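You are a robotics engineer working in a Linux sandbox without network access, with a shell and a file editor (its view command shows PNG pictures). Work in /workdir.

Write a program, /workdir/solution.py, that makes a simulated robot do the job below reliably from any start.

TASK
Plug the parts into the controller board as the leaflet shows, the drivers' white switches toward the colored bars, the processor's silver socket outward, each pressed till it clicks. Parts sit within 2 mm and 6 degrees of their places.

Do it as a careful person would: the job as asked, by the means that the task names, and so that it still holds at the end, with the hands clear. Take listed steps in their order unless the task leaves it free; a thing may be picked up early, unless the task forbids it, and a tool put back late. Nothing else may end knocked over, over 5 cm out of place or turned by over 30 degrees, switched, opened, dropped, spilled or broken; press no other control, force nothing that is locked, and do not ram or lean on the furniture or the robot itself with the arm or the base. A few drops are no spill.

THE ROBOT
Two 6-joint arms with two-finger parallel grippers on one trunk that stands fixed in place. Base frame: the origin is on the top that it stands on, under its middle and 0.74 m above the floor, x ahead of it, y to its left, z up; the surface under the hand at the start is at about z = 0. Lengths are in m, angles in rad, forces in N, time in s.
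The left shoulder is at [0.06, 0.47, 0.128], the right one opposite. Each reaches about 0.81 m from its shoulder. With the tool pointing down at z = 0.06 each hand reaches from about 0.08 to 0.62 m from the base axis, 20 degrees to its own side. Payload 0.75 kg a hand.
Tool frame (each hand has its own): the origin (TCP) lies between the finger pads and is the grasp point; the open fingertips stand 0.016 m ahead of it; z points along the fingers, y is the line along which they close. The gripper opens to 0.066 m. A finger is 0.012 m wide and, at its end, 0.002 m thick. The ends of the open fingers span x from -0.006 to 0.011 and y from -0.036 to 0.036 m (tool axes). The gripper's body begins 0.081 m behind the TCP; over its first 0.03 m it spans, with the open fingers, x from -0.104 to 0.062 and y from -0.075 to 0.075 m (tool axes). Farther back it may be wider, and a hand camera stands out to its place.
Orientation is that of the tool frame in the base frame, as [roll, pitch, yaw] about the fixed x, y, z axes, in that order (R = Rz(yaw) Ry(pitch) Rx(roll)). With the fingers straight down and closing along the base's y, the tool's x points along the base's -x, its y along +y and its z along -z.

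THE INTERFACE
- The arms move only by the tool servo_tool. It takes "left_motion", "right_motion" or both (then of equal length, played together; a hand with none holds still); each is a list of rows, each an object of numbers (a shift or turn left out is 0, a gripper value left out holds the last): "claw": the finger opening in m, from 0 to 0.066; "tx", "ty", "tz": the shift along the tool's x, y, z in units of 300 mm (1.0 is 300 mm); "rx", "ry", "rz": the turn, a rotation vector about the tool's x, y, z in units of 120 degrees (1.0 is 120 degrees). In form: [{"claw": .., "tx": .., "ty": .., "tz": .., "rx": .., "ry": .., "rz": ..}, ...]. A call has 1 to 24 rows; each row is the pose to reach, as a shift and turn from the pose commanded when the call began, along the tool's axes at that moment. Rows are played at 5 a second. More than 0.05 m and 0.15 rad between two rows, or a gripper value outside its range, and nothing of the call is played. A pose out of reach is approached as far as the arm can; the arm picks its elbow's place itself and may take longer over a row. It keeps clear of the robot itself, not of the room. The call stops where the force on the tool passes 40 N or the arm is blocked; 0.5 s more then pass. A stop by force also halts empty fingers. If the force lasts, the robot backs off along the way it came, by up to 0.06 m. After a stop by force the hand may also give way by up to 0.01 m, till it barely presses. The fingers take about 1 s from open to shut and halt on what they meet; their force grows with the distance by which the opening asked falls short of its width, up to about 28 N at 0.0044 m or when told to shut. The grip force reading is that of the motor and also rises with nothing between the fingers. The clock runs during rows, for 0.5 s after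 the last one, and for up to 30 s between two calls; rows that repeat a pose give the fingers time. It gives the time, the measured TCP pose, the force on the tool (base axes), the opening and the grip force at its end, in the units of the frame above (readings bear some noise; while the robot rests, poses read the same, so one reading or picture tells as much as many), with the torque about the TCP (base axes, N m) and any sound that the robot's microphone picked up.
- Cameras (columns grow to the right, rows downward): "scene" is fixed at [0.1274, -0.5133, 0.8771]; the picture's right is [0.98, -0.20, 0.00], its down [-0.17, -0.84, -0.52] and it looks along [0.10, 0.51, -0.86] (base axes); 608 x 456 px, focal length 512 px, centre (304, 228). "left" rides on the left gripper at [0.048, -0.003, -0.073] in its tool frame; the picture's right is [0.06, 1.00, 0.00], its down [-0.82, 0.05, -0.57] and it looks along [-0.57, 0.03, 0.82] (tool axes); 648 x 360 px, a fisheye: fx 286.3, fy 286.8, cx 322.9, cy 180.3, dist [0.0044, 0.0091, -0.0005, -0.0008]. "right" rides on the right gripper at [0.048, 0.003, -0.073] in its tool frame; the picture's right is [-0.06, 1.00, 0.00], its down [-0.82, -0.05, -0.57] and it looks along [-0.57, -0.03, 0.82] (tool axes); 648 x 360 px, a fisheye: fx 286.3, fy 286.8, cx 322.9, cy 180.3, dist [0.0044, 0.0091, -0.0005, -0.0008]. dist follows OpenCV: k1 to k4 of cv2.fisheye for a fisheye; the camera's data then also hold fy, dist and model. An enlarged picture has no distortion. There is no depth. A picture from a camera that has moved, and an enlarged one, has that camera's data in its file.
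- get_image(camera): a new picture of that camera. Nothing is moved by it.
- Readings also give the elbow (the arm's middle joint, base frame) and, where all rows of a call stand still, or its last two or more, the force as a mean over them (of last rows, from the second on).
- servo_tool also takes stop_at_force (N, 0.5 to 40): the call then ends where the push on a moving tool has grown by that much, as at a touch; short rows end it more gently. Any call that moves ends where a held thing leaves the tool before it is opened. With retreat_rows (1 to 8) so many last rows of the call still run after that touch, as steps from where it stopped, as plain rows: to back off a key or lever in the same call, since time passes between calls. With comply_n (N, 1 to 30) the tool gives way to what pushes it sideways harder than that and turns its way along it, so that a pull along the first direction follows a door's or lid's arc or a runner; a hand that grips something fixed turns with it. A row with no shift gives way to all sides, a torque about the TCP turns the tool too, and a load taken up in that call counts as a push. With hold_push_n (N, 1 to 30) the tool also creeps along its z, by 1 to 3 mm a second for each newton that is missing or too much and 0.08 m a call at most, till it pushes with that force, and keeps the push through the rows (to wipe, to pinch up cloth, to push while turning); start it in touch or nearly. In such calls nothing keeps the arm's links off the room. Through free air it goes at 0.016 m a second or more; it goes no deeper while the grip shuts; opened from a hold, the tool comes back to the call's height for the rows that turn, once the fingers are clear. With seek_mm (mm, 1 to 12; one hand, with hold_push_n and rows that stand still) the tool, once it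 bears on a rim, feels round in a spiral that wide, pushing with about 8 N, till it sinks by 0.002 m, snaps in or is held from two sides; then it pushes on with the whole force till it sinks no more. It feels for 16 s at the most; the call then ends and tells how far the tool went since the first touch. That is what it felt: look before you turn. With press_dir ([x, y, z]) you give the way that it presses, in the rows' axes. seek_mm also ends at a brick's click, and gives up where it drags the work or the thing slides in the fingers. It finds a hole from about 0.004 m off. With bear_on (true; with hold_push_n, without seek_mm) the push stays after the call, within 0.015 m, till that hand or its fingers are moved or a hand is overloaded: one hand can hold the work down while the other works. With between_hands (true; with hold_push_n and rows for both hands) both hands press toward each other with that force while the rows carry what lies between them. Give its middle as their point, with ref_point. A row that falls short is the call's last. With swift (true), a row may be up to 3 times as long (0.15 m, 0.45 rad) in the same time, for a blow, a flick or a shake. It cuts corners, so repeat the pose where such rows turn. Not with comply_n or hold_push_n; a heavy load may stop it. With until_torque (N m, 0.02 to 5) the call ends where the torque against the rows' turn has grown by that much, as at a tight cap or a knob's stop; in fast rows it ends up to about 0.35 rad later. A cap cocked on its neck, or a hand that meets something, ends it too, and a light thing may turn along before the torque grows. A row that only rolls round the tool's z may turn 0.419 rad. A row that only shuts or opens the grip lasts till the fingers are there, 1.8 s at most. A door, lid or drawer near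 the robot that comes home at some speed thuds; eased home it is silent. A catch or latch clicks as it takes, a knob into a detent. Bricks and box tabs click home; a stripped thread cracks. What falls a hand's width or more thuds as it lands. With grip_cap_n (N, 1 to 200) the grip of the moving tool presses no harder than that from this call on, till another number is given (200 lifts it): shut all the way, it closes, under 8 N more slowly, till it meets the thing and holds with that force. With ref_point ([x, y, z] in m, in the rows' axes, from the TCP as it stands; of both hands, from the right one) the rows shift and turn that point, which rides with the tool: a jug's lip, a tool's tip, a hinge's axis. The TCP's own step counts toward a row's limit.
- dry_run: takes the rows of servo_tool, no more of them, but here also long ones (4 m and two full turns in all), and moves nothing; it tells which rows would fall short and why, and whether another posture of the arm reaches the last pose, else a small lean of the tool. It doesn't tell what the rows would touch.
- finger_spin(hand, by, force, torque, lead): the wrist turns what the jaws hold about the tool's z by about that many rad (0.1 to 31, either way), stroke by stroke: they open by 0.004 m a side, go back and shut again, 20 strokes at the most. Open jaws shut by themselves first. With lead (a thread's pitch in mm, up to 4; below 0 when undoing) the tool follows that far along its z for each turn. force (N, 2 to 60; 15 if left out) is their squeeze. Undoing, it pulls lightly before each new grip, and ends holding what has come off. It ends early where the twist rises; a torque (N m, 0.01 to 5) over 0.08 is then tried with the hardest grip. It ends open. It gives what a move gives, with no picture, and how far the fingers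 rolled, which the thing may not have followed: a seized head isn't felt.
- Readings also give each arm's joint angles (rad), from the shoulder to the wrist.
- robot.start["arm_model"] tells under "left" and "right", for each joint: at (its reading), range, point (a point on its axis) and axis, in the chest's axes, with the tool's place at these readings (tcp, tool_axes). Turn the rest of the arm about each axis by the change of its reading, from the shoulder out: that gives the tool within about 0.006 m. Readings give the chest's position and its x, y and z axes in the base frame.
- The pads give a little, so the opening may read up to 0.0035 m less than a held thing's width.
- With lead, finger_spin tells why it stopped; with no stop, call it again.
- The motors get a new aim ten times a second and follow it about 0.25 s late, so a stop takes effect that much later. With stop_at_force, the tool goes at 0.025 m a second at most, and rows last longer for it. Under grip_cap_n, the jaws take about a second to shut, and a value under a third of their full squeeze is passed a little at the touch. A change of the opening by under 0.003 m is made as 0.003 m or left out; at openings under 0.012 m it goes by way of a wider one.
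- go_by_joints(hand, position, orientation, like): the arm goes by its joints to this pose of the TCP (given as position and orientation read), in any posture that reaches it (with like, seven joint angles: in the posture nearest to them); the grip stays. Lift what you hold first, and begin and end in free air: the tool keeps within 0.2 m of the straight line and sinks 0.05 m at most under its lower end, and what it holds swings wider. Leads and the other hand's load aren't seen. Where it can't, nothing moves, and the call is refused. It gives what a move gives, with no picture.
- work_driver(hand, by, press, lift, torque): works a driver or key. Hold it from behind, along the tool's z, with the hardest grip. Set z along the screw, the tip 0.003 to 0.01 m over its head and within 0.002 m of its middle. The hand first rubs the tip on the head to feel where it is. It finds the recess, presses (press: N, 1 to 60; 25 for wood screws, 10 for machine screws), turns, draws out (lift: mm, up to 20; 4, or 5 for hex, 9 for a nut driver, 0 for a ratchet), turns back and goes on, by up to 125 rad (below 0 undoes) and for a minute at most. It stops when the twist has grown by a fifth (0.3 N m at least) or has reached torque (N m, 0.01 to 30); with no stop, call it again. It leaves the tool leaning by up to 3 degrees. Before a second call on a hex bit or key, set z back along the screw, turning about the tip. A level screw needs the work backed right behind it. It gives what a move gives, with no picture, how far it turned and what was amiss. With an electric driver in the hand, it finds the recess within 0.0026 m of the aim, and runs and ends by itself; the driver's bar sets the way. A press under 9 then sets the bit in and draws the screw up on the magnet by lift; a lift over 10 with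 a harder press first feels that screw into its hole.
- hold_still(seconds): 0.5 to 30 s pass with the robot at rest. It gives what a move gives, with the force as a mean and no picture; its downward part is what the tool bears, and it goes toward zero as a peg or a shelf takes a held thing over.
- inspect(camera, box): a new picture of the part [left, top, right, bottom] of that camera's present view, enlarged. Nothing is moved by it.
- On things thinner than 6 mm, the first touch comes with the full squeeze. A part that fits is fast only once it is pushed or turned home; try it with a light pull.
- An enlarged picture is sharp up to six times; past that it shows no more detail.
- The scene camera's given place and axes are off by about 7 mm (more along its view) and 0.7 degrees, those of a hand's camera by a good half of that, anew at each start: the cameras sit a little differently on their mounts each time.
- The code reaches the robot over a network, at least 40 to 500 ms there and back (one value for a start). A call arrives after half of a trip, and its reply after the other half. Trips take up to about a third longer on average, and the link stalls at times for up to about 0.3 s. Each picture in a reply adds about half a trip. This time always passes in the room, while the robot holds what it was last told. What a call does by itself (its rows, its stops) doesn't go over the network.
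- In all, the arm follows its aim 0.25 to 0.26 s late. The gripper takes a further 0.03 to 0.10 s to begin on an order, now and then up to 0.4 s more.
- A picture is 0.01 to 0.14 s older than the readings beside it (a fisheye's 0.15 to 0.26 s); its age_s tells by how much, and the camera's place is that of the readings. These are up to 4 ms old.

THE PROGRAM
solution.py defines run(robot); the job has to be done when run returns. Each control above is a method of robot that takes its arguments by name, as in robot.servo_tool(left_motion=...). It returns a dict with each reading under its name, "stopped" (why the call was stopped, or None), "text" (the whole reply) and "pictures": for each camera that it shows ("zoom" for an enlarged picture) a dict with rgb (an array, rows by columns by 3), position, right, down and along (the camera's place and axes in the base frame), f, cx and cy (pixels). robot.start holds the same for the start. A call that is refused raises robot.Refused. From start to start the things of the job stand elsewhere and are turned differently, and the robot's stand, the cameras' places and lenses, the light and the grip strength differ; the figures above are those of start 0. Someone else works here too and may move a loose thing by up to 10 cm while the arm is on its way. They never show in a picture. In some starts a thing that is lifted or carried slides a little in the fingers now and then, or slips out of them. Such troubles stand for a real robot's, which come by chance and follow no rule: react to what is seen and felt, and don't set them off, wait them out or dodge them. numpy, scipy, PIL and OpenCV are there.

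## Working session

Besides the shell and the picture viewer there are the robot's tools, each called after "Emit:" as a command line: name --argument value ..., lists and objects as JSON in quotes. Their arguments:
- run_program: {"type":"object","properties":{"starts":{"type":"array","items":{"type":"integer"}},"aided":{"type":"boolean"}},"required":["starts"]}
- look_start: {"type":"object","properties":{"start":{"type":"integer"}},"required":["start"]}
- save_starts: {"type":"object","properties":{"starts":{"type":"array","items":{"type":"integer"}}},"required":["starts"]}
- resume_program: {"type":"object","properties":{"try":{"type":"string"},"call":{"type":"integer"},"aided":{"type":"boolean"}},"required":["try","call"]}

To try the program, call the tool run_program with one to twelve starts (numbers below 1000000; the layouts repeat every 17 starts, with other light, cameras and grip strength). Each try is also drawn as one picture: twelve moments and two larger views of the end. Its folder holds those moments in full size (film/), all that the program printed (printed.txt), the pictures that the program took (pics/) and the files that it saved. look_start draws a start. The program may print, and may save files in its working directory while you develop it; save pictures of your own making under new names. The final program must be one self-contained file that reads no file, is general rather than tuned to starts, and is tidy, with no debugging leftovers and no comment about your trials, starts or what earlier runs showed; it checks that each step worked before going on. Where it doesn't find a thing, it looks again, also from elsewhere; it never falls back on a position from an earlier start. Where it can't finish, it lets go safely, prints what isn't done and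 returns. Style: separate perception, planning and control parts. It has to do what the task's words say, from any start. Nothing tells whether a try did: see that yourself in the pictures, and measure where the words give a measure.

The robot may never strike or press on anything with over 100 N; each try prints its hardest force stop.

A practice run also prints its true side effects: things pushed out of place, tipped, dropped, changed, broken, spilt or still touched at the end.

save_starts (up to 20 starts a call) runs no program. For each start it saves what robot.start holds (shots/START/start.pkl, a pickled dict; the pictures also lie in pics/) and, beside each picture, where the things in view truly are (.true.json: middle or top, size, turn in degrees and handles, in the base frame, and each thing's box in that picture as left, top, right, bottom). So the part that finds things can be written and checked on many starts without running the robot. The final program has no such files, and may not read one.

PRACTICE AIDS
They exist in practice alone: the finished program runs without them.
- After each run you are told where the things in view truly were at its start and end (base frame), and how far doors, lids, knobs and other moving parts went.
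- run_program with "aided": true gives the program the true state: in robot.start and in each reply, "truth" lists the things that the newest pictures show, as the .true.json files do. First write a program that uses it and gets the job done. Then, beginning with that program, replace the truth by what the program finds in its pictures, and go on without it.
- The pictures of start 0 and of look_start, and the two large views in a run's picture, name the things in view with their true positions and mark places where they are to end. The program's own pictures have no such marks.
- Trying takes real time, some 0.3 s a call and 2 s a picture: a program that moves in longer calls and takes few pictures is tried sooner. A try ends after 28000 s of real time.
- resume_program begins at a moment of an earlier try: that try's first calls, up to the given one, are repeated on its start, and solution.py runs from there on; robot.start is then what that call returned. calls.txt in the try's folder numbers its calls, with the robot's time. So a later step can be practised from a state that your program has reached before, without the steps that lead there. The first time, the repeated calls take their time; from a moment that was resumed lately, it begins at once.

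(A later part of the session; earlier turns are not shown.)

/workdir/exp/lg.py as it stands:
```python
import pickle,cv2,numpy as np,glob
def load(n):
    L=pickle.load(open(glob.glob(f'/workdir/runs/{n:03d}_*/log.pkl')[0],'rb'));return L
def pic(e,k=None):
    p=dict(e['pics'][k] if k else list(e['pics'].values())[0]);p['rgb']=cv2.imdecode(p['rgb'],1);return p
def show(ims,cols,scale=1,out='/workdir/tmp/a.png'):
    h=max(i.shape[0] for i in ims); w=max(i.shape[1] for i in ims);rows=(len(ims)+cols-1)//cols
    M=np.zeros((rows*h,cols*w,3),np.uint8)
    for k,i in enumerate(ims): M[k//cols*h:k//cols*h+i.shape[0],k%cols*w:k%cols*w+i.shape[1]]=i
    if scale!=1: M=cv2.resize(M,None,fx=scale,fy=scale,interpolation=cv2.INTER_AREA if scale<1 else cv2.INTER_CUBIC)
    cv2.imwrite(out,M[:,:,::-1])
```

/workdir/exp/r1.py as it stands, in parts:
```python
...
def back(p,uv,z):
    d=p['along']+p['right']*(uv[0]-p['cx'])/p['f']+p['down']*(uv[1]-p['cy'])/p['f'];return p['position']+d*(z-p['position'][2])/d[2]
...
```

View /workdir/tmp/a.png

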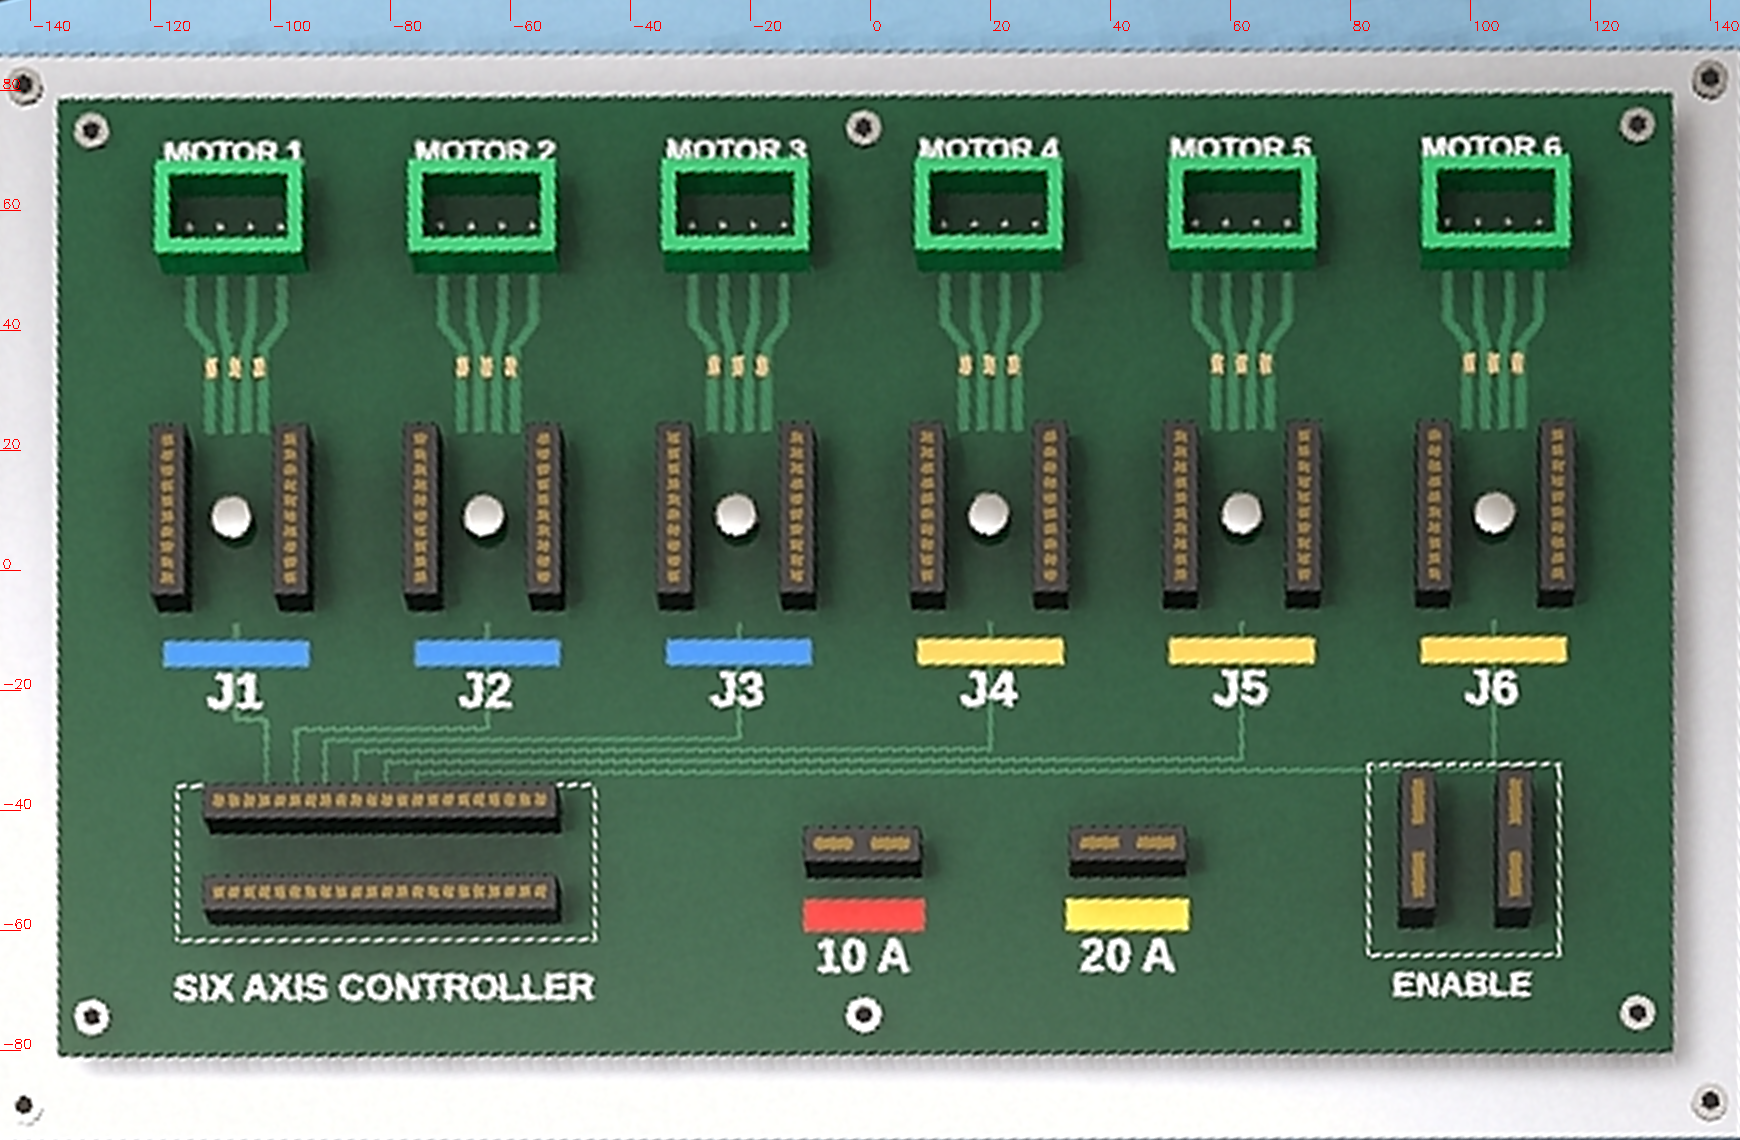

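```bash
cd /workdir; cat > src/a_geom.py <<'E'
import itertools
from dataclasses import dataclass, field

import cv2
import numpy as np
from scipy.spatial import ConvexHull
from scipy.spatial.transform import Rotation

MM = 0.001
DEG = np.pi / 180
X, Y, Z = np.eye(3)


# ======================================================================================
# Geometry
# ======================================================================================

def turn(axis, angle=1.0):
    return cv2.Rodrigues(np.asarray(axis, float) * angle)[0]


def turn_vector(rotation):
    return Rotation.from_matrix(rotation).as_rotvec()


def pose(position=(0, 0, 0), rotation=None):
    matrix = np.eye(4)
    matrix[:3, 3] = position
    if rotation is not None:
        matrix[:3, :3] = rotation
    return matrix


def inverse(matrix):
    return pose(-matrix[:3, :3].T @ matrix[:3, 3], matrix[:3, :3].T)


def apply(matrix, points):
    return np.asarray(points) @ matrix[:3, :3].T + matrix[:3, 3]


def shifted(matrix, shift):
    return pose(matrix[:3, 3] + shift, matrix[:3, :3])


def nudged(matrix, step):
    """The pose after a shift and a turn about its own origin, both in the outer axes."""
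    return pose(matrix[:3, 3] + step[:3], turn(step[3:]) @ matrix[:3, :3])


def step_between(start, goal):
    return np.r_[goal[:3, 3] - start[:3, 3], turn_vector(goal[:3, :3] @ start[:3, :3].T)]


def gap(start, goal):
    """Distance and angle between two poses."""
    step = step_between(start, goal)
    return np.linalg.norm(step[:3]), np.linalg.norm(step[3:])


def unit(vectors):
    return vectors / np.maximum(np.linalg.norm(vectors, axis=-1, keepdims=True), 1e-12)


def heading(vector):
    return np.arctan2(vector[1], vector[0])


def stiffness(shift_sigma, turn_sigma):
    """Information matrix of a pose that is known within these standard deviations."""
    return np.diag(1 / np.r_[np.ones(3) * shift_sigma, np.ones(3) * turn_sigma] ** 2)
E
cat > src/b_shape.py <<'E'


# ======================================================================================
# Models: things made of coloured boxes
# ======================================================================================

COLOURS = {
    "table": (125, 170, 210), "green": (45, 175, 95), "pcb": (35, 85, 50), "black": (42, 42, 45),
    "white": (205, 205, 210), "steel": (150, 148, 145), "brass": (125, 100, 50), "blue": (8, 60, 160),
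    "gold": (190, 135, 30), "red": (185, 35, 42), "yellow": (215, 190, 35), "sky": (55, 120, 220),
    "sand": (205, 165, 70), "plate": (185, 185, 195), "copper": (200, 165, 115),
}


def box(colour, x, y, z, size_x, size_y, bevel=0.0, disc=False):
    """A box in mm: the middle of its footprint, its range of heights and its footprint's size.

    A box that is flat along one axis is a print on a face."""
    return ((x - size_x / 2, y - size_y / 2, z[0]), (x + size_x / 2, y + size_y / 2, z[-1]), colour, bevel, disc)


def row(count, pitch):
    return (np.arange(count) - (count - 1) / 2) * pitch


class Shape:
    """Boxes along the axes of one frame, with points sampled on their edges."""

    def __init__(self, boxes, spacing=0.8):
        self.boxes = boxes
        self.low = np.array([b[0] for b in boxes], float) * MM
        self.high = np.array([b[1] for b in boxes], float) * MM
        self.colour = np.array([COLOURS[b[2]] for b in boxes], float)
        self.bevel = np.array([b[3] for b in boxes]) * MM
        self.disc = np.array([b[4] for b in boxes])
        self.solid = (self.high - self.low).min(axis=1) > 0
        self.corners = np.array([c for i in np.flatnonzero(self.solid)
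                                 for c in itertools.product(*zip(self.low[i], self.high[i]))])
        self.middle = (self.corners.min(axis=0) + self.corners.max(axis=0)) / 2
        self.radius = np.linalg.norm(self.corners - self.middle, axis=1).max()
        samples = [(i, *edge) for i in range(len(boxes)) for edge in self._edges(i, spacing * MM)]
        self.owner = np.concatenate([np.full(len(share), i) for i, share, _ in samples])
        self.share = np.concatenate([share for _, share, _ in samples])
        self.tangent = np.concatenate([np.broadcast_to(tangent, share.shape) for _, share, tangent in samples])
        self.points = self.low[self.owner] + self.share * (self.high - self.low)[self.owner]

    def _edges(self, index, spacing):
        """Each edge's samples as shares of the box's size, with the edge's direction."""
        size = self.high[index] - self.low[index]
        if self.disc[index]:
            angle = np.linspace(0, 2 * np.pi, max(8, int(np.pi * size[0] / spacing)), endpoint=False)
            cos, sin, one = np.cos(angle), np.sin(angle), np.ones_like(angle)
            yield np.c_[(1 + cos) / 2, (1 + sin) / 2, one], np.c_[-sin, cos, 0 * one]
            return
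        for axis in np.flatnonzero(size > 0.9 * MM):
            stride = spacing * max(1.0, size[axis] / (40 * spacing))
            count = max(1, int(round(size[axis] / stride)) - 1)
            others = [k for k in range(3) if k != axis]
            for ends in itertools.product(*[(0, 1) if size[k] > 0 else (0,) for k in others]):
                share = np.empty((count, 3))
                share[:, axis] = np.arange(1, count + 1) / (count + 1)
                share[:, others] = ends
                yield share, np.eye(3)[axis]

    def cast(self, origin, rays, prints=False):
        """For each ray: how far along it the first box lies, which box (-1: none) and which face axis."""
        rays = np.where(np.abs(rays) < 1e-9, 1e-9, rays)
        reach = np.full(len(rays), np.inf)
        which = np.full(len(rays), -1)
        face = np.zeros(len(rays), int)
        ray_x, ray_y, ray_z = 1 / rays.T
        for i in np.flatnonzero(self.solid | prints):
            pad = 0 if self.solid[i] else 0.02 * MM * (1 + i / len(self.solid))
            low, high = self.low[i] - pad - origin, self.high[i] + pad - origin
            ends = [(low[k] * r, high[k] * r) for k, r in enumerate((ray_x, ray_y, ray_z))]
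            entry = [np.minimum(a, b) for a, b in ends]
            near = np.maximum(np.maximum(entry[0], entry[1]), entry[2])
            far = np.minimum(np.minimum(np.maximum(*ends[0]), np.maximum(*ends[1])), np.maximum(*ends[2]))
            hit = np.flatnonzero((near <= far) & (near > 0) & (near < reach))
            if self.disc[i]:
                radial = (near[hit, None] * rays[hit] - (low + high) / 2)[:, :2]
                hit = hit[np.linalg.norm(radial, axis=1) < (high[0] - low[0]) / 2]
            reach[hit], which[hit] = near[hit], i
            face[hit] = np.argmax([e[hit] for e in entry], axis=0)
        return reach, which, face

    def outline_points(self, eye):
        """The edge samples, moved onto the rounded edges as they show from this eye point."""
        outward = np.where((self.share == 0) | (self.share == 1), 2 * self.share - 1, 0)
        across = unit(np.cross(self.tangent, self.points - eye))
        across *= np.where(np.sum(across * outward, axis=1) < 0, -1, 1)[:, None]
        is_outline = np.all(across * outward >= -1e-9, axis=1)
        normal = np.where(is_outline[:, None], across, unit(outward))
        return self.points + self.bevel[self.owner, None] * (normal - outward)
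E
cat > src/d_fit.py <<'E'


# ======================================================================================
# Perception: pictures and fitting a model to their edges
# ======================================================================================

class Picture:
    """A picture with its lens. Points and rays are in the camera's own axes."""

    def __init__(self, data):
        self.rgb = np.asarray(data["rgb"])
        self.height, self.width = self.rgb.shape[:2]
        self.focal = np.array([data["f"], data.get("fy", data["f"])], float)
        self.centre = np.array([data["cx"], data["cy"]], float) - 0.5
        self.fisheye = np.asarray(data["dist"], float) if data.get("model") == "fisheye" else None
        self.stated_pose = pose(data["position"], Rotation.from_matrix(
            np.c_[data["right"], data["down"], data["along"]]).as_matrix())
        self.smooth = cv2.GaussianBlur(self.rgb.astype(np.float32), (0, 0), 0.8)

    def _bend(self, angle):
        return angle * (1 + sum(k * angle ** (2 * n + 2) for n, k in enumerate(self.fisheye)))

    def project(self, points):
        points = np.asarray(points, float)
        if self.fisheye is None:
            return self.centre + self.focal * points[..., :2] / np.maximum(points[..., 2:], 1e-6)
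        side = np.maximum(np.linalg.norm(points[..., :2], axis=-1, keepdims=True), 1e-9)
        return self.centre + self.focal * points[..., :2] * self._bend(np.arctan2(side, points[..., 2:])) / side

    def rays(self, pixels):
        flat = (np.asarray(pixels, float) - self.centre) / self.focal
        if self.fisheye is None:
            return np.concatenate([flat, np.ones_like(flat[..., :1])], axis=-1)
        bent = np.maximum(np.linalg.norm(flat, axis=-1, keepdims=True), 1e-9)
        angle = bent
        for _ in range(4):
            angle = angle - (self._bend(angle) - bent)
        return np.concatenate([flat / bent * np.sin(angle), np.cos(angle)], axis=-1)

    def shows(self, pixels, border=0):
        inside = np.all((pixels >= border) & (pixels <= np.array([self.width, self.height]) - 1 - border), axis=-1)
        if self.fisheye is not None:
            inside &= np.linalg.norm(pixels - self.centre, axis=-1) < 0.48 * self.width - border
        return inside

    def sample(self, pixels):
        pixels = pixels.astype(np.float32)
        return cv2.remap(self.smooth, pixels[..., 0], pixels[..., 1], cv2.INTER_LINEAR, borderMode=cv2.BORDER_REPLICATE)


def hidden_by(occluders, points):
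    """Which of these points (camera axes) lie behind one of the (shape, pose in the camera) pairs."""
    hidden = np.zeros(len(points), bool)
    for shape, placed in occluders:
        hidden |= shape.cast(inverse(placed)[:3, 3], points @ placed[:3, :3])[0] < 1
    return hidden


class Edges:
    """The model's visible edge samples at one pose, each with the picture's edges found across it."""

    CANDIDATES = 4

    def __init__(self, picture, shape, placed, search, occluders=(), backdrop=None):
        self.picture = picture
        eye = inverse(placed)[:3, 3]
        points = shape.outline_points(eye)
        seen = apply(placed, points)
        index = np.flatnonzero((seen[:, 2] > 0.01) & picture.shows(picture.project(seen), 4))
        index = index[shape.cast(eye, shape.points[index] - eye)[0] > 1 - 0.15 * MM / np.linalg.norm(seen[index], axis=1)]
        index = index[~hidden_by(occluders, seen[index])]
        expected, real = self._contrast(shape, index, eye, backdrop)
        self.index, self.expected = index[real], expected[real]
        self.points = points[self.index]
        self.printed = ~shape.solid[shape.owner[self.index]]
        self.pixels = picture.project(seen[self.index])
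        ahead = picture.project(apply(placed, self.points + 0.1 * MM * shape.tangent[self.index]))
        along = unit(ahead - self.pixels)
        self.normals = np.c_[along[:, 1], -along[:, 0]]
        self.offsets, self.strength = self._search(along, search)

    def _contrast(self, shape, index, eye, backdrop):
        """The change of colour expected across each sample (zero: any), and whether it is an edge at all."""
        rays = shape.points[index] - eye
        aside = unit(np.cross(shape.tangent[index], rays)) * 0.2 * MM
        sides = [shape.cast(eye, rays + sign * aside, prints=True) for sign in (-1, 1)]
        (reach_a, box_a, face_a), (reach_b, box_b, face_b) = sides
        palette = np.vstack([shape.colour, backdrop if backdrop is not None else np.full(3, np.nan)])
        change = np.nan_to_num(np.log(palette[box_b] + 20) - np.log(palette[box_a] + 20))
        size = np.linalg.norm(change, axis=1)
        jump = np.abs(np.minimum(reach_a, 9) - np.minimum(reach_b, 9)) * np.linalg.norm(rays, axis=1) > 2 * MM
        real = (size > 0) | ((box_a < 0) != (box_b < 0)) | ((box_a >= 0) & ((face_a != face_b) | jump))
        flush = (face_a == face_b) & ~jump
        return unit(change) * ((size > 1.2) | (flush & (size > 0.4)))[:, None], real

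    def _search(self, along, search):
        if not len(along):
            return np.zeros((2, 0, self.CANDIDATES))
        steps = np.arange(-search - 2, search + 3, dtype=float)
        line = self.pixels[:, None] + steps[:, None] * self.normals[:, None]
        profile = sum(self.picture.sample(line + k * along[:, None]) for k in (-1.2, 0, 1.2)) / 3
        slope = (profile[:, 2:] - profile[:, :-2]) / np.sqrt(profile.mean(axis=(1, 2)) + 15)[:, None, None]
        response = np.where(self.expected.any(axis=1)[:, None], np.einsum("nsc,nc->ns", slope, self.expected),
                            np.linalg.norm(slope, axis=2))
        before, peak, after = response[:, :-2], response[:, 1:-1], response[:, 2:]
        is_peak = (peak > before) & (peak >= after) & (peak > 0) & self.picture.shows(line[:, 2:-2])
        offsets = steps[2:-2] + np.clip((after - before) / np.maximum(2 * (2 * peak - before - after), 1e-6), -0.5, 0.5)
        strength = is_peak * peak ** 3 / (np.abs(peak) ** 3 + 1.0)
        best = np.argsort(-strength * np.exp(-0.3 * (offsets / search) ** 2), axis=1)[:, :self.CANDIDATES]
        return np.take_along_axis(offsets, best, 1), np.take_along_axis(strength, best, 1)

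    def moved(self, seen):
        """How far the samples have gone across their edges, if they now lie at these camera points."""
        return np.sum((self.picture.project(seen) - self.pixels) * self.normals, axis=-1)

    def pull(self, moved, sigma):
        """For each sample: how far off the picture's edge lies, and the trust in that."""
        miss = self.offsets - moved[:, None]
        weight = self.strength * np.exp(-0.5 * (miss / sigma) ** 2)
        total = weight.sum(axis=1)
        return (weight * miss).sum(axis=1) / (total + 1e-9), total / (total + 0.25)


@dataclass
class Fit:
    pose: np.ndarray          # the model's frame in the camera's axes
    support: float            # the share of its visible edges that the picture bears out
    count: int
    information: np.ndarray   # about the model's origin, in the camera's axes


def fit_pose(picture, shape, guess, reach, prior=None, occluders=(), backdrop=None):
    """Moves a model from a guess that is right within about `reach` pixels onto the picture's edges."""
    prior = stiffness(0.03, 0.3) if prior is None else prior
    placed, support, count, information = guess, 0.0, 0, np.zeros((6, 6))
    sigma = max(reach / 2, 1.5)
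    while True:
        edges = Edges(picture, shape, placed, int(np.ceil(2.5 * sigma)) + 1, occluders, backdrop)
        count = len(edges.points)
        if count < 20:
            return Fit(placed, 0.0, count, information)
        base = apply(placed, edges.points)
        slopes = np.stack([edges.moved(apply(nudged(placed, step), edges.points)) - edges.moved(base)
                           for step in np.eye(6) * 1e-5], axis=1) / 1e-5
        last = sigma <= 1.5
        for width in np.geomspace(sigma, 0.8 if last else sigma / 2.2, 10):
            miss, trust = edges.pull(edges.moved(apply(placed, edges.points)), width)
            information = (slopes.T * trust) @ slopes / (2 * width) ** 2
            push = (slopes.T * trust) @ miss / (2 * width) ** 2 + prior @ step_between(placed, guess)
            placed = nudged(placed, np.linalg.solve(information + prior, push))
        if last:
            miss = edges.offsets - edges.moved(apply(placed, edges.points))[:, None]
            support = float(np.mean(np.max(edges.strength * np.exp(-0.5 * (miss / 1.2) ** 2), axis=1)))
            return Fit(placed, support, count, information)
        sigma = max(sigma / 2.2, 1.5)
E
cat > exp/pm.py <<'E'
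# parametrised models for offline calibration
def _ld():
    g={}
    exec(''.join(open('/workdir/src/'+f).read() for f in ('a_geom.py','b_shape.py','d_fit.py')),g);return g
globals().update({k:v for k,v in _ld().items() if not k.startswith('__')})
from types import SimpleNamespace as NS
P0=dict(
 board=dict(top=11.6,my=58,mw=24.4,md=15,mh=8.5,wall=2.2,dy=7,dw=5.6,dl=28.5,dh=8.5,px=-80,py=-48,pl=58.5,fy=-47,fw=19.6,fd=5.6,fh=7,f2=44,by=-13,bw=24,bd=4,fby=-57,fbw=20,fbd=5,rx=100,ry=-48,rs=8,rl=24,rw=5.8,rh=8.5,cy=7,cd=6.5,ch=7,g=1.5,pady=34.3,sx=129,sy=74,sd=5.5,sh=1.5,plz=2,rg=6,rgl=7,rgw=1.8,fg=4.7,fgl=6.2,fgw=1.8,pcx=270,pcy=160,plx=294,ply=184),
 block=dict(w=21,d=14,z0=9,fw=19,fd=10,sd=3.6,hw=3.4,h0=13,h1=17.5,sl=3,sw=0.6,top=22),
 blue=dict(z1=8.5,z2=10.1,top=27,hw=18,hl=20,hy=4,ft=1.4,hb=12,sw=12,sl=6,sy=-11.5,sz=13.6,q=1.9,qp=3.5,pw=24,pl=32,z0=6),
 proc=dict(z0=6,z1=8.5,z2=10.1,top=23.6,sx=-20,sl=21,sw=16,cx=2,cs=12,cz=11.5,c2=16,c2s=5,c2z=11,bx=24,bs=3.5,bz=12.5,pw=20),
 relay=dict(z0=11,lw=18,ld=8,bx=8,by=6,bl=6.3,top=36,d=26),
 fuse=dict(z0=6.5,z1=17,top=19,w=18,d=4.4,rd=5.4,bx=4.7,bw=5.2),
)
P0['gold']=dict(P0['blue'],top=22)
def board(p):
    t=p.top;T=(t,);B=[box('plate',0,0,(0,p.plz),p.plx,p.ply),box('pcb',0,0,(t-1.6,t),p.pcx,p.pcy)]
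    for k,x in enumerate(row(6,42)):
        z=(t,t+p.mh)
        for s in(-1,1):
            B+=[box('green',x,p.my+s*(p.md-p.wall)/2,z,p.mw,p.wall),box('green',x+s*(p.mw-p.wall)/2,p.my,z,p.wall,p.md)]
            B+=[box('black',x+s*10.16,p.dy,(t,t+p.dh),p.dw,p.dl)]+[box('brass',x+s*10.16,p.dy+y,(t+p.dh,),p.g,p.g) for y in row(10,2.54)]
        B+=[box('sky' if k<3 else 'sand',x,p.by,T,p.bw,p.bd),box('white',x,p.cy,(t+p.ch,),p.cd,p.cd,disc=True)]
    for s in(-1,1):
        B+=[box('black',p.px,p.py+s*7.62,(t,t+p.dh),p.pl,p.dw)]+[box('brass',p.px+x,p.py+s*7.62,(t+p.dh,),p.g,p.g) for x in row(22,2.54)]
        B+=[box('black',p.rx+s*p.rs,p.ry,(t,t+p.rh),p.rw,p.rl)]+[box('brass',p.rx+s*p.rs,p.ry+y,(t+p.rh,),p.rgw,p.rgl) for y in(-p.rg,p.rg)]
        B+=[box('white',x,s*p.sy,(t+p.sh,),p.sd,p.sd,disc=True) for x in(-p.sx,0,p.sx)]
    for x,c in((0,'red'),(p.f2,'yellow')):
        B+=[box('black',x,p.fy,(t,t+p.fh),p.fw,p.fd),box(c,x,p.fby,T,p.fbw,p.fbd)]+[box('brass',x+d,p.fy,(t+p.fh,),p.fgl,p.fgw) for d in(-p.fg,p.fg)]
    return B
def block(p):
    B=[box('green',0,0,(p.z0,p.top),p.w,p.d,0.8),box('green',0,0,(0,p.z0),p.fw,p.fd,0.6)]
    for x in row(4,5.08):
        B+=[box('steel',x,0,(p.top,),p.sd,p.sd,disc=True),box('black',x,0,(p.top,),p.sw,p.sl)]+[box('black',x,s*p.d/2,(p.h0,p.h1),p.hw,0) for s in(-1,1)]
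    return B
def driver(p,c):
    B=[box('black',0,0,(p.z1,p.z2),p.pw,p.pl),box(c,0,p.hy,(p.z2,p.hb),p.hw,p.hl),box('white',0,p.sy,(p.z2,p.sz),p.sw,p.sl,0.4)]
    B+=[box(c,x,p.hy,(p.hb,p.top),p.ft,p.hl) for x in row(6,(p.hw-p.ft)/5)]+[box('black',x,p.sy,(p.sz,),p.q,p.q) for x in row(3,p.qp)]
    for s in(-1,1): B+=[box('black',s*10.16,0,(p.z0,p.z1),2.5,25.4)]+[box('brass',s*10.16,y,(0,p.z0),0.8,0.8) for y in row(10,2.54)]
    return B
def proc(p):
    B=[box('red',0,0,(p.z1,p.z2),62,p.pw),box('steel',p.sx,0,(p.z2,p.top),p.sl,p.sw,0.4),box('black',p.cx,0,(p.z2,p.cz),p.cs,p.cs),box('black',p.c2,0,(p.z2,p.c2z),p.c2s,p.c2s),box('white',p.bx,0,(p.z2,p.bz),p.bs,p.bs)]
    for s in(-1,1): B+=[box('black',0,s*7.62,(p.z0,p.z1),55.9,2.5)]+[box('brass',x,s*7.62,(0,p.z0),0.8,0.8) for x in row(22,2.54)]
    return B
def relay(p):
    return [box('black',0,0,(p.z0,p.top),26,p.d,1.0),box('white',0,0,(p.top,),p.lw,p.ld)]+[box('steel',a*p.bx,b*p.by,(0,p.z0),0.8,p.bl) for a in(-1,1) for b in(-1,1)]
def fuse(p,c='yellow'):
    return [box(c,0,0,(p.z0,p.z1),p.w,p.d,0.6),box(c,0,0,(p.z1,p.top),19.1,p.rd,0.6)]+[box('steel',s*p.bx,0,(0,p.z0),p.bw,0.7) for s in(-1,1)]
MAKE=dict(board=board,block=block,blue=lambda p:driver(p,'blue'),gold=lambda p:driver(p,'gold'),proc=proc,relay=relay,fuse=fuse)
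def make(n,p): return Shape(MAKE[n](NS(**p)),spacing=1.5 if n=='board' else 0.8)
def overlay(picture,shape,placed,occluders=(),up=1):
    e=Edges(picture,shape,placed,3,occluders);im=cv2.resize(picture.rgb,None,fx=up,fy=up,interpolation=cv2.INTER_CUBIC)
    s=np.max(e.strength*np.exp(-0.5*(e.offsets/1.2)**2),axis=1) if len(e.pixels) else []
    for u,k in zip(e.pixels,s): cv2.circle(im,tuple(int(v) for v in np.round(((u+0.5)*up-0.5)*16)),14,(255,255,0) if k>0.3 else (255,0,255),-1,cv2.LINE_AA,4)
    return im
def bundle(n,p,views,fixed=(),sig=(4,3,2,1.5,1.2,1,1),backdrop=None):
    keys=[k for k in p if k not in fixed];p=dict(p)
    for sg in sig:
        S=make(n,p);D=[]
        for k in keys:
            b=MAKE[n](NS(**dict(p,**{k:p[k]+0.01})));lo=np.array([x[0] for x in b])*MM;hi=np.array([x[1] for x in b])*MM
            D.append((lo[S.owner]+S.share*(hi-lo)[S.owner]-S.points)/0.01)
        H=np.eye(len(keys))*2.0;g=np.zeros(len(keys));back=[]
        for v in views:
            f=fit_pose(v['pic'],S,v['pose'],2*sg,backdrop=backdrop);v['pose']=T=f.pose;v['sup']=f.support
            e=Edges(v['pic'],S,T,int(3*sg)+1,backdrop=backdrop);base=e.moved(apply(T,e.points))
            miss,tr=e.pull(base,sg)
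            A=np.stack([e.moved(apply(nudged(T,s),e.points))-base for s in np.eye(6)*1e-5],1)/1e-5
            Bm=np.stack([e.moved(apply(T,e.points+d[e.index]*0.01))-base for d in D],1)/0.01
            Ai=np.linalg.inv((A.T*tr)@A+np.eye(6));C=(A.T*tr)@Bm;a=(A.T*tr)@miss
            H+=(Bm.T*tr)@Bm-C.T@Ai@C;g+=(Bm.T*tr)@miss-C.T@Ai@a;back.append((Ai,C,a))
        d=np.linalg.solve(H,g)*1.3
        for k,x in zip(keys,d): p[k]=p[k]+x
        for v,(Ai,C,a) in zip(views,back): v['pose']=nudged(v['pose'],Ai@(a-C@d))
    sd=np.sqrt(np.diag(np.linalg.inv(H)))
    print(n,' '.join(f'{k}={p[k]:.2f}'+('?' if s>0.15 else '') for k,s in zip(keys,sd)),'| sup',np.round([v['sup'] for v in views],2))
    return p
E
cat > exp/cb.py <<'E'
from lg import *
from pm import *
import time
L=load(6);S=make('board',P0['board']);print(len(S.points))
Bw=pose([0.3295,-0.002,0],turn(Z,-89.8*DEG));V=[];ims=[]
coarse=Shape([b for b in MAKE['board'](NS(**P0['board'])) if b[2] in('sky','sand','red','yellow','pcb','white','green')],1.5)
for e in L:
    if e['tag'] in('board','sceneboard'):
        p=Picture(pic(e));t=time.time();g=inverse(p.stated_pose)@Bw
        f=fit_pose(p,coarse,g,50);f=fit_pose(p,S,f.pose,5)
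        d=step_between(p.stated_pose,Bw@inverse(f.pose))
        print(e['n'],round(f.support,2),f.count,(d[:3]*1000).round(1),(d[3:]/DEG).round(1),round(time.time()-t,1))
        V.append(dict(pic=p,pose=f.pose,sup=f.support,n=e['n']))
pickle.dump([(v['n'],v['pose'],v['sup']) for v in V],open('/workdir/tmp/bposes.pkl','wb'))
show([overlay(v['pic'],S,v['pose']) for v in V[1:4]],3,1)
E
rm -f tmp/a.png; python3 exp/cb.py
```

```text
5444
4 0.8 4071 [-3.8 -8.9 -0.4] [ 0.5 -0.2 -0. ] 0.4
23 0.23 2520 [-12.6  -2.4  -3. ] [ 1.4 -4.5 -5.8] 0.2
26 0.35 2338 [-15.7   2.3  -3.7] [ 0.2 -5.9 -6.4] 0.2
28 0.28 3372 [-7.7  1.9 -3.9] [ 0.8 -3.9 -6.1] 0.2
30 0.3 2468 [-8.4 11.2 -7.1] [-2.4 -4.8 -6.4] 0.2
33 0.23 2601 [-16.7  25.4 -20.3] [-8.1 -4.6 -2.5] 0.2
35 0.19 2463 [ 30.8  17.7 -17.6] [ -5.8   4.7 -10.7] 0.2
37 0.11 2640 [44.  15.5 -2.3] [-10.4  16.7  -1.2] 0.2
40 0.17 2675 [80.6 19.7  4.3] [-7.5 24.8 -4.4] 0.2
42 0.21 2828 [-52.4 -54.  -62.1] [ 15.6 -19.7   5.6] 0.2
44 0.16 1435 [-24.    3.  -16.8] [-0.3 -9.9  2.3] 0.2
47 0.3 2134 [-16.6   1.6  -7.3] [ 1.1 -4.3 -6.2] 0.2
49 0.17 2709 [ 13.3 -27.7   7. ] [4.5 3.5 5.3] 0.2
51 0.2 2525 [-22.6   4.3 -29.2] [  0.6 -12.9  -5.6] 0.2
54 0.26 2763 [-7.2  0.9 -1.4] [ 1.8 -1.3 -4.9] 0.2
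56 0.18 2524 [-8.3  9.7 -3.1] [-3.6 -6.2  1.3] 0.2
58 0.28 3473 [-21.8  17.5 -14. ] [-5.2 -8.2 -1.4] 0.3
61 0.37 2996 [-14.4   4.6  -6.9] [ 0.1 -5.  -4.7] 0.3
63 0.19 2769 [ 23.3   4.6 -17.2] [-6.1  4.2 -5.5] 0.2
67 0.63 2463 [-14.4  -9.9  -4.9] [ 2.9 -1.8 -0.8] 0.2
70 0.13 3055 [  9.2 -53.3  13.1] [12.8  6.   7.4] 0.2
72 0.51 2172 [-13.  -10.7  -6.2] [ 3.4 -2.2 -0.4] 0.2
74 0.6 2759 [-11.3  -5.8  11.5] [ 5.1 -3.2 -0.7] 0.2
77 0.11 2135 [23.2  0.9  6.7] [1.8 6.7 0.2] 0.2
79 0.25 2932 [ -4.2 -51.9 -12.6] [16.9 -1.  -0.7] 0.2
81 0.1 2687 [41.3  4.5  5. ] [-2.9 14.6  2.1] 0.2
84 0.46 2807 [-14.8  -5.9  -8.2] [ 2.4 -2.5 -0.6] 0.2
86 0.21 3261 [-26.7 -33.3 -11.5] [13.6 -5.3 -6. ] 0.3
88 0.16 3090 [ -3.9 -24.5  13.4] [ 5.1 -0.6  1.2] 0.2
91 0.53 1809 [-15.6  -7.4  -5. ] [ 2.4 -2.1 -1.2] 0.2
93 0.31 3766 [-25.1 -15.  -15.8] [ 6.3 -5.7 -5. ] 0.3
95 0.49 3300 [-9.5 -5.2 -5.5] [ 2.7 -1.2 -1.6] 0.2
98 0.54 2217 [-9.4 -7.5 -6.1] [ 3.3 -0.3 -0.4] 0.2
100 0.59 1592 [-12.7  -9.8  -6. ] [ 2.6 -2.5 -1.3] 0.2
102 0.12 2597 [-3.9 28.4 -7.3] [-7.2 -5.  -4.9] 0.2
105 0.19 1945 [ -3.7 -23.1 -22.6] [10.4 -3.6  4.7] 0.2
107 0.16 2388 [ 19.5 -13.4   5.2] [4.4 9.7 4.2] 0.2
```

View /workdir/tmp/a.png

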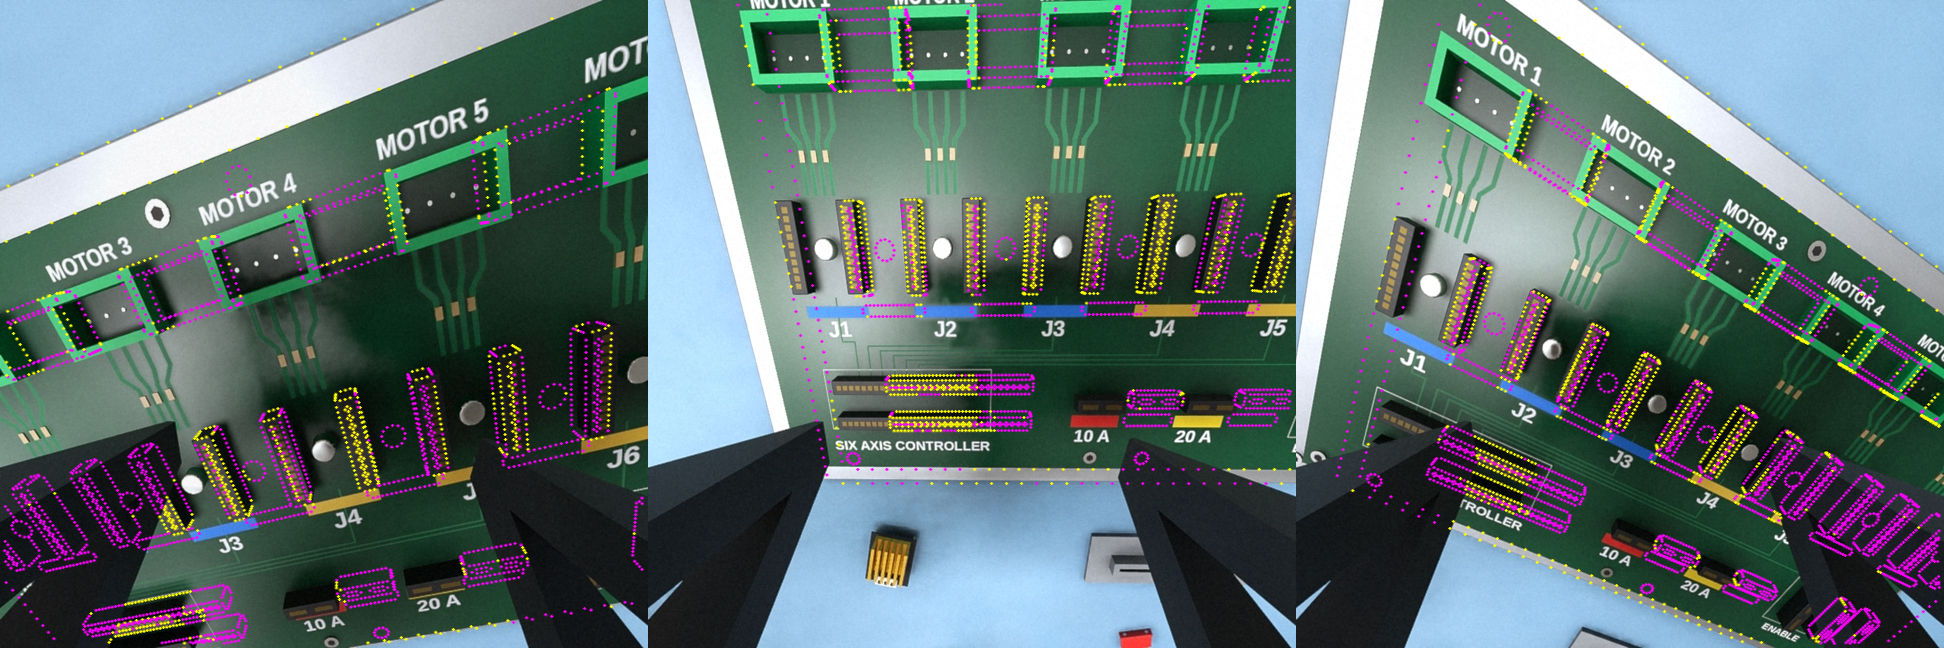

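```bash
cd /workdir; cat > src/e_match.py <<'E'


# ======================================================================================
# Perception: finding a model by its colours
# ======================================================================================

SHADES = {"table": (0.33, 1.35), "black": (0.1, 1.7), "white": (0.55, 1.3), "steel": (0.5, 1.6), "plate": (0.45, 1.4),
          "pcb": (0.35, 1.5), "brass": (0.4, 1.3)}
SHADE = (0.3, 1.4)


def table_gain(picture):
    """Channel gains that give the table its model colour, or None where too little of it shows."""
    rgb = picture.smooth[::4, ::4].reshape(-1, 3) + 1
    red, green, blue = rgb.T
    table = (blue > 70) & (blue > 1.13 * red) & (blue > 1.02 * green) & (green > 1.04 * red) & (red > 0.3 * blue)
    if table.mean() < 0.04:
        return None
    tint = np.median(rgb[table] / green[table, None], axis=0)
    return np.array(COLOURS["table"]) / (tint * np.percentile(green[table], 70))


def colour_cost(rgb, name):
    """How badly each pixel suits a material in any shade that it can take: 0 to 1."""
    colour = np.array(COLOURS[name], np.float32)
    shade = np.clip(rgb @ colour / (colour @ colour), *SHADES.get(name, SHADE))
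    miss = np.sum((rgb - shade[..., None] * colour) ** 2, axis=-1) / (9 + 0.13 * rgb.max(axis=-1)) ** 2
    return (miss / (1 + miss)).astype(np.float32)


class PlanView:
    """A picture laid out on a level plane, as seen from above."""

    def __init__(self, picture, camera, gain, middle, half_size, cell, occluders=()):
        self.eye, self.cell = camera[:3, 3], cell
        steps = np.arange(-int(half_size / cell), int(half_size / cell) + 1) * cell
        self.grid = np.asarray(middle, float) + steps[None, :, None] * X + steps[:, None, None] * Y
        seen = apply(inverse(camera), self.grid)
        pixels = picture.project(seen)
        self.valid = picture.shows(pixels, 1) & (seen[..., 2] > 0.01)
        self.valid[self.valid] = ~hidden_by(occluders, seen[self.valid])
        self.rgb = picture.sample(pixels) * np.asarray(gain, np.float32)
        self.table_cost = colour_cost(self.rgb, "table")
        self._merits = {}

    def merit(self, name):
        """Per cell, how much better this material explains it than the table does."""
        if name not in self._merits:
            self._merits[name] = (self.table_cost - colour_cost(self.rgb, name)) * self.valid
        return self._merits[name]

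    def _cell_of(self, points):
        level = self.grid[0, 0, 2]
        flat = self.eye + (points - self.eye) * (level - self.eye[2]) / np.minimum(points[:, 2:] - self.eye[2], -0.005)
        return (flat - self.grid[0, 0])[:, :2] / self.cell

    def match(self, shape, placed, slide):
        """Slides the model by up to `slide` from a pose. Gives the area that it explains at best, and the pose."""
        cells, reach = self._cell_of(apply(placed, shape.corners)), int(slide / self.cell)
        size = len(self.grid)
        low = np.clip(np.floor(cells.min(axis=0)).astype(int), reach, size - reach - 2)
        high = np.clip(np.ceil(cells.max(axis=0)).astype(int) + 1, low + 1, size - reach)
        window = self.grid[low[1]:high[1], low[0]:high[0]]
        rays = (window.reshape(-1, 3) - self.eye) @ placed[:3, :3]
        which = shape.cast(apply(inverse(placed), self.eye), rays, prints=True)[1].reshape(window.shape[:2])
        names = np.array([b[2] for b in shape.boxes] + [""])[which]
        score = np.zeros((2 * reach + 1,) * 2, np.float32)
        for name in set(names.ravel()) - {""}:
            region = self.merit(name)[low[1] - reach:high[1] + reach, low[0] - reach:high[0] + reach]
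            score += cv2.matchTemplate(region, (names == name).astype(np.float32), cv2.TM_CCORR)
        down, across = np.unravel_index(score.argmax(), score.shape)
        return score.max() * self.cell ** 2, shifted(placed, np.array([across - reach, down - reach, 0]) * self.cell)
E
sed -i "s/'d_fit.py')/'d_fit.py','e_match.py')/" exp/pm.py
cat > exp/cb.py <<'E'
from lg import *
from pm import *
import time
L=load(6);S=make('board',P0['board'])
Bw=pose([0.3255,-0.008,0],turn(Z,-89.8*DEG));V=[];ims=[]
coarse=Shape([b for b in MAKE['board'](NS(**P0['board'])) if b[2] not in('brass',)],1.5);gain=np.ones(3)
for e in L:
    if e['tag'] in('board','sceneboard'):
        p=Picture(pic(e));t=time.time();g=table_gain(p);gain=gain if g is None else g
        pv=PlanView(p,p.stated_pose,gain,Bw[:3,3]+[0,0,0.012],0.2,0.002)
        sc,T=max((pv.match(coarse,nudged(Bw,np.r_[0,0,0,0,0,a*DEG]),0.04) for a in(-9,-6,-3,0,3,6,9)),key=lambda r:r[0])
        f=fit_pose(p,coarse,inverse(p.stated_pose)@T,24);f=fit_pose(p,S,f.pose,4)
        d=step_between(p.stated_pose,Bw@inverse(f.pose))
        print(e['n'],round(f.support,2),(d[:3]*1000).round(0),(d[3:]/DEG).round(1),end=' | ')
        V.append(dict(pic=p,pose=f.pose,sup=f.support,n=e['n']))
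print(time.time()-t)
V=[v for v in V if v['sup']>0.35]
p=bundle('board',P0['board'],V,fixed=('top',))
pickle.dump((p,[(v['n'],v['pose'],v['sup']) for v in V]),open('/workdir/tmp/bposes.pkl','wb'))
S=make('board',p)
show([overlay(v['pic'],S,v['pose']) for v in V[1:3]],3,1)
E
rm -f tmp/a.png; python3 exp/cb.py
```

```text
4 0.8 [ -8. -15.  -0.] [ 0.5 -0.2 -0. ] | 23 0.17 [  5. -26.  -3.] [ 2.6 -0.8 -2.3] | 26 0.7 [-13. -27.  -4.] [ 0.6 -3.9 -6.2] | 28 0.43 [-12.  15.  -4.] [ 1.  -4.  -6.1] | 30 0.24 [-2. -7.  4.] [ 4.6  0.3 -6.6] | 33 0.6 [-18. -25.  -6.] [ 1.1 -5.2 -4.6] | 35 0.62 [-11. -20.  -8.] [ 0.7 -3.8 -6.8] | 37 0.51 [-14. -20. -10.] [ 0.8 -3.6 -6.7] | 40 0.55 [-15. -20. -11.] [ 0.6 -3.8 -6.6] | 42 0.69 [-18. -22. -11.] [ 0.8 -4.2 -5.7] | 44 0.66 [-18. -23. -10.] [ 1.2 -4.  -6.2] | 47 0.46 [-21. -23.  -6.] [-0.1 -4.1 -6.6] | 49 0.56 [-17. -21.  -9.] [ 1.  -3.4 -6.6] | 51 0.44 [-15.  19.  -7.] [ 2.  -5.  -6.7] | 54 0.64 [-14. -23.  -6.] [ 0.8 -3.  -5.1] | 56 0.17 [13. -9.  7.] [ 1.5 -3.3 -3.9] | 58 0.27 [ 4.  0. -6.] [ 0.2  1.6 -4.6] | 61 0.51 [-14. -27.  -4.] [ 1.6 -3.4 -4.6] | 63 0.24 [-15.   7. -15.] [-1.4 -6.1 -5.7] | 67 0.63 [-18. -16.  -5.] [ 2.9 -1.8 -0.8] | 70 0.58 [-15. -16.  -5.] [ 2.9 -0.6 -0.8] | 72 0.26 [-1. 26.  4.] [ 3.3  6.5 -0.7] | 74 0.16 [12. 30. -4.] [-3.2  2.9 -6. ] | 77 0.17 [-22.  25.  -0.] [ 1.9  2.  -2.7] | 79 0.22 [-15.  36.  -8.] [-2.6 -6.  -2.6] | 81 0.17 [-44.  -8.   2.] [-4.5 -4.6 -4.8] | 84 0.61 [-15. -13.  -9.] [ 2.9 -0.7 -0.8] | 86 0.52 [-19. -13.  -8.] [ 3.  -1.9 -0.8] | 88 0.57 [-20. -13.  -7.] [ 2.8 -1.6 -1.1] | 91 0.53 [-20. -13.  -5.] [ 2.5 -2.  -1.2] | 93 0.49 [-14. -13.  -4.] [ 1.2 -1.9 -2.2] | 95 0.47 [-14.  31.  -5.] [ 2.7 -1.2 -1.6] | 98 0.54 [-13. -14.  -6.] [ 3.3 -0.3 -0.3] | 100 0.59 [-17. -16.  -6.] [ 2.6 -2.5 -1.3] |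 102 0.48 [-14. -15.  -6.] [ 2.9 -0.4 -0.8] | 105 0.49 [-13. -13.  -6.] [ 3.2 -0.2 -0.6] | 107 0.45 [-13.  -9.  -5.] [ 1.9 -0.6 -1.7] | 0.32074880599975586
board my=58.09 mw=24.25 md=15.30 mh=9.00 wall=2.33 dy=8.09 dw=5.64 dl=28.17 dh=8.44 px=-80.03 py=-47.96 pl=58.68 fy=-47.95 fw=19.22 fd=5.66 fh=8.92 f2=44.00 by=-13.00 bw=24.19 bd=4.23 fby=-57.03 fbw=20.22 fbd=5.18 rx=99.98 ry=-47.94 rs=8.00 rl=22.98 rw=5.61 rh=10.98 cy=8.06 cd=6.59 ch=5.31 g=1.82 pady=34.30? sx=128.99 sy=73.97 sd=5.68 sh=1.24 plz=1.90 rg=6.00 rgl=7.50 rgw=1.99 fg=4.70 fgl=6.35 fgw=1.95 pcx=269.76 pcy=159.80 plx=295.00 ply=182.78 | sup [0.87 0.87 0.52 0.8  0.78 0.73 0.66 0.86 0.85 0.75 0.74 0.55 0.82 0.83
 0.8  0.77 0.8  0.71 0.8  0.77 0.62 0.62 0.7  0.78 0.62 0.67 0.6 ]
```

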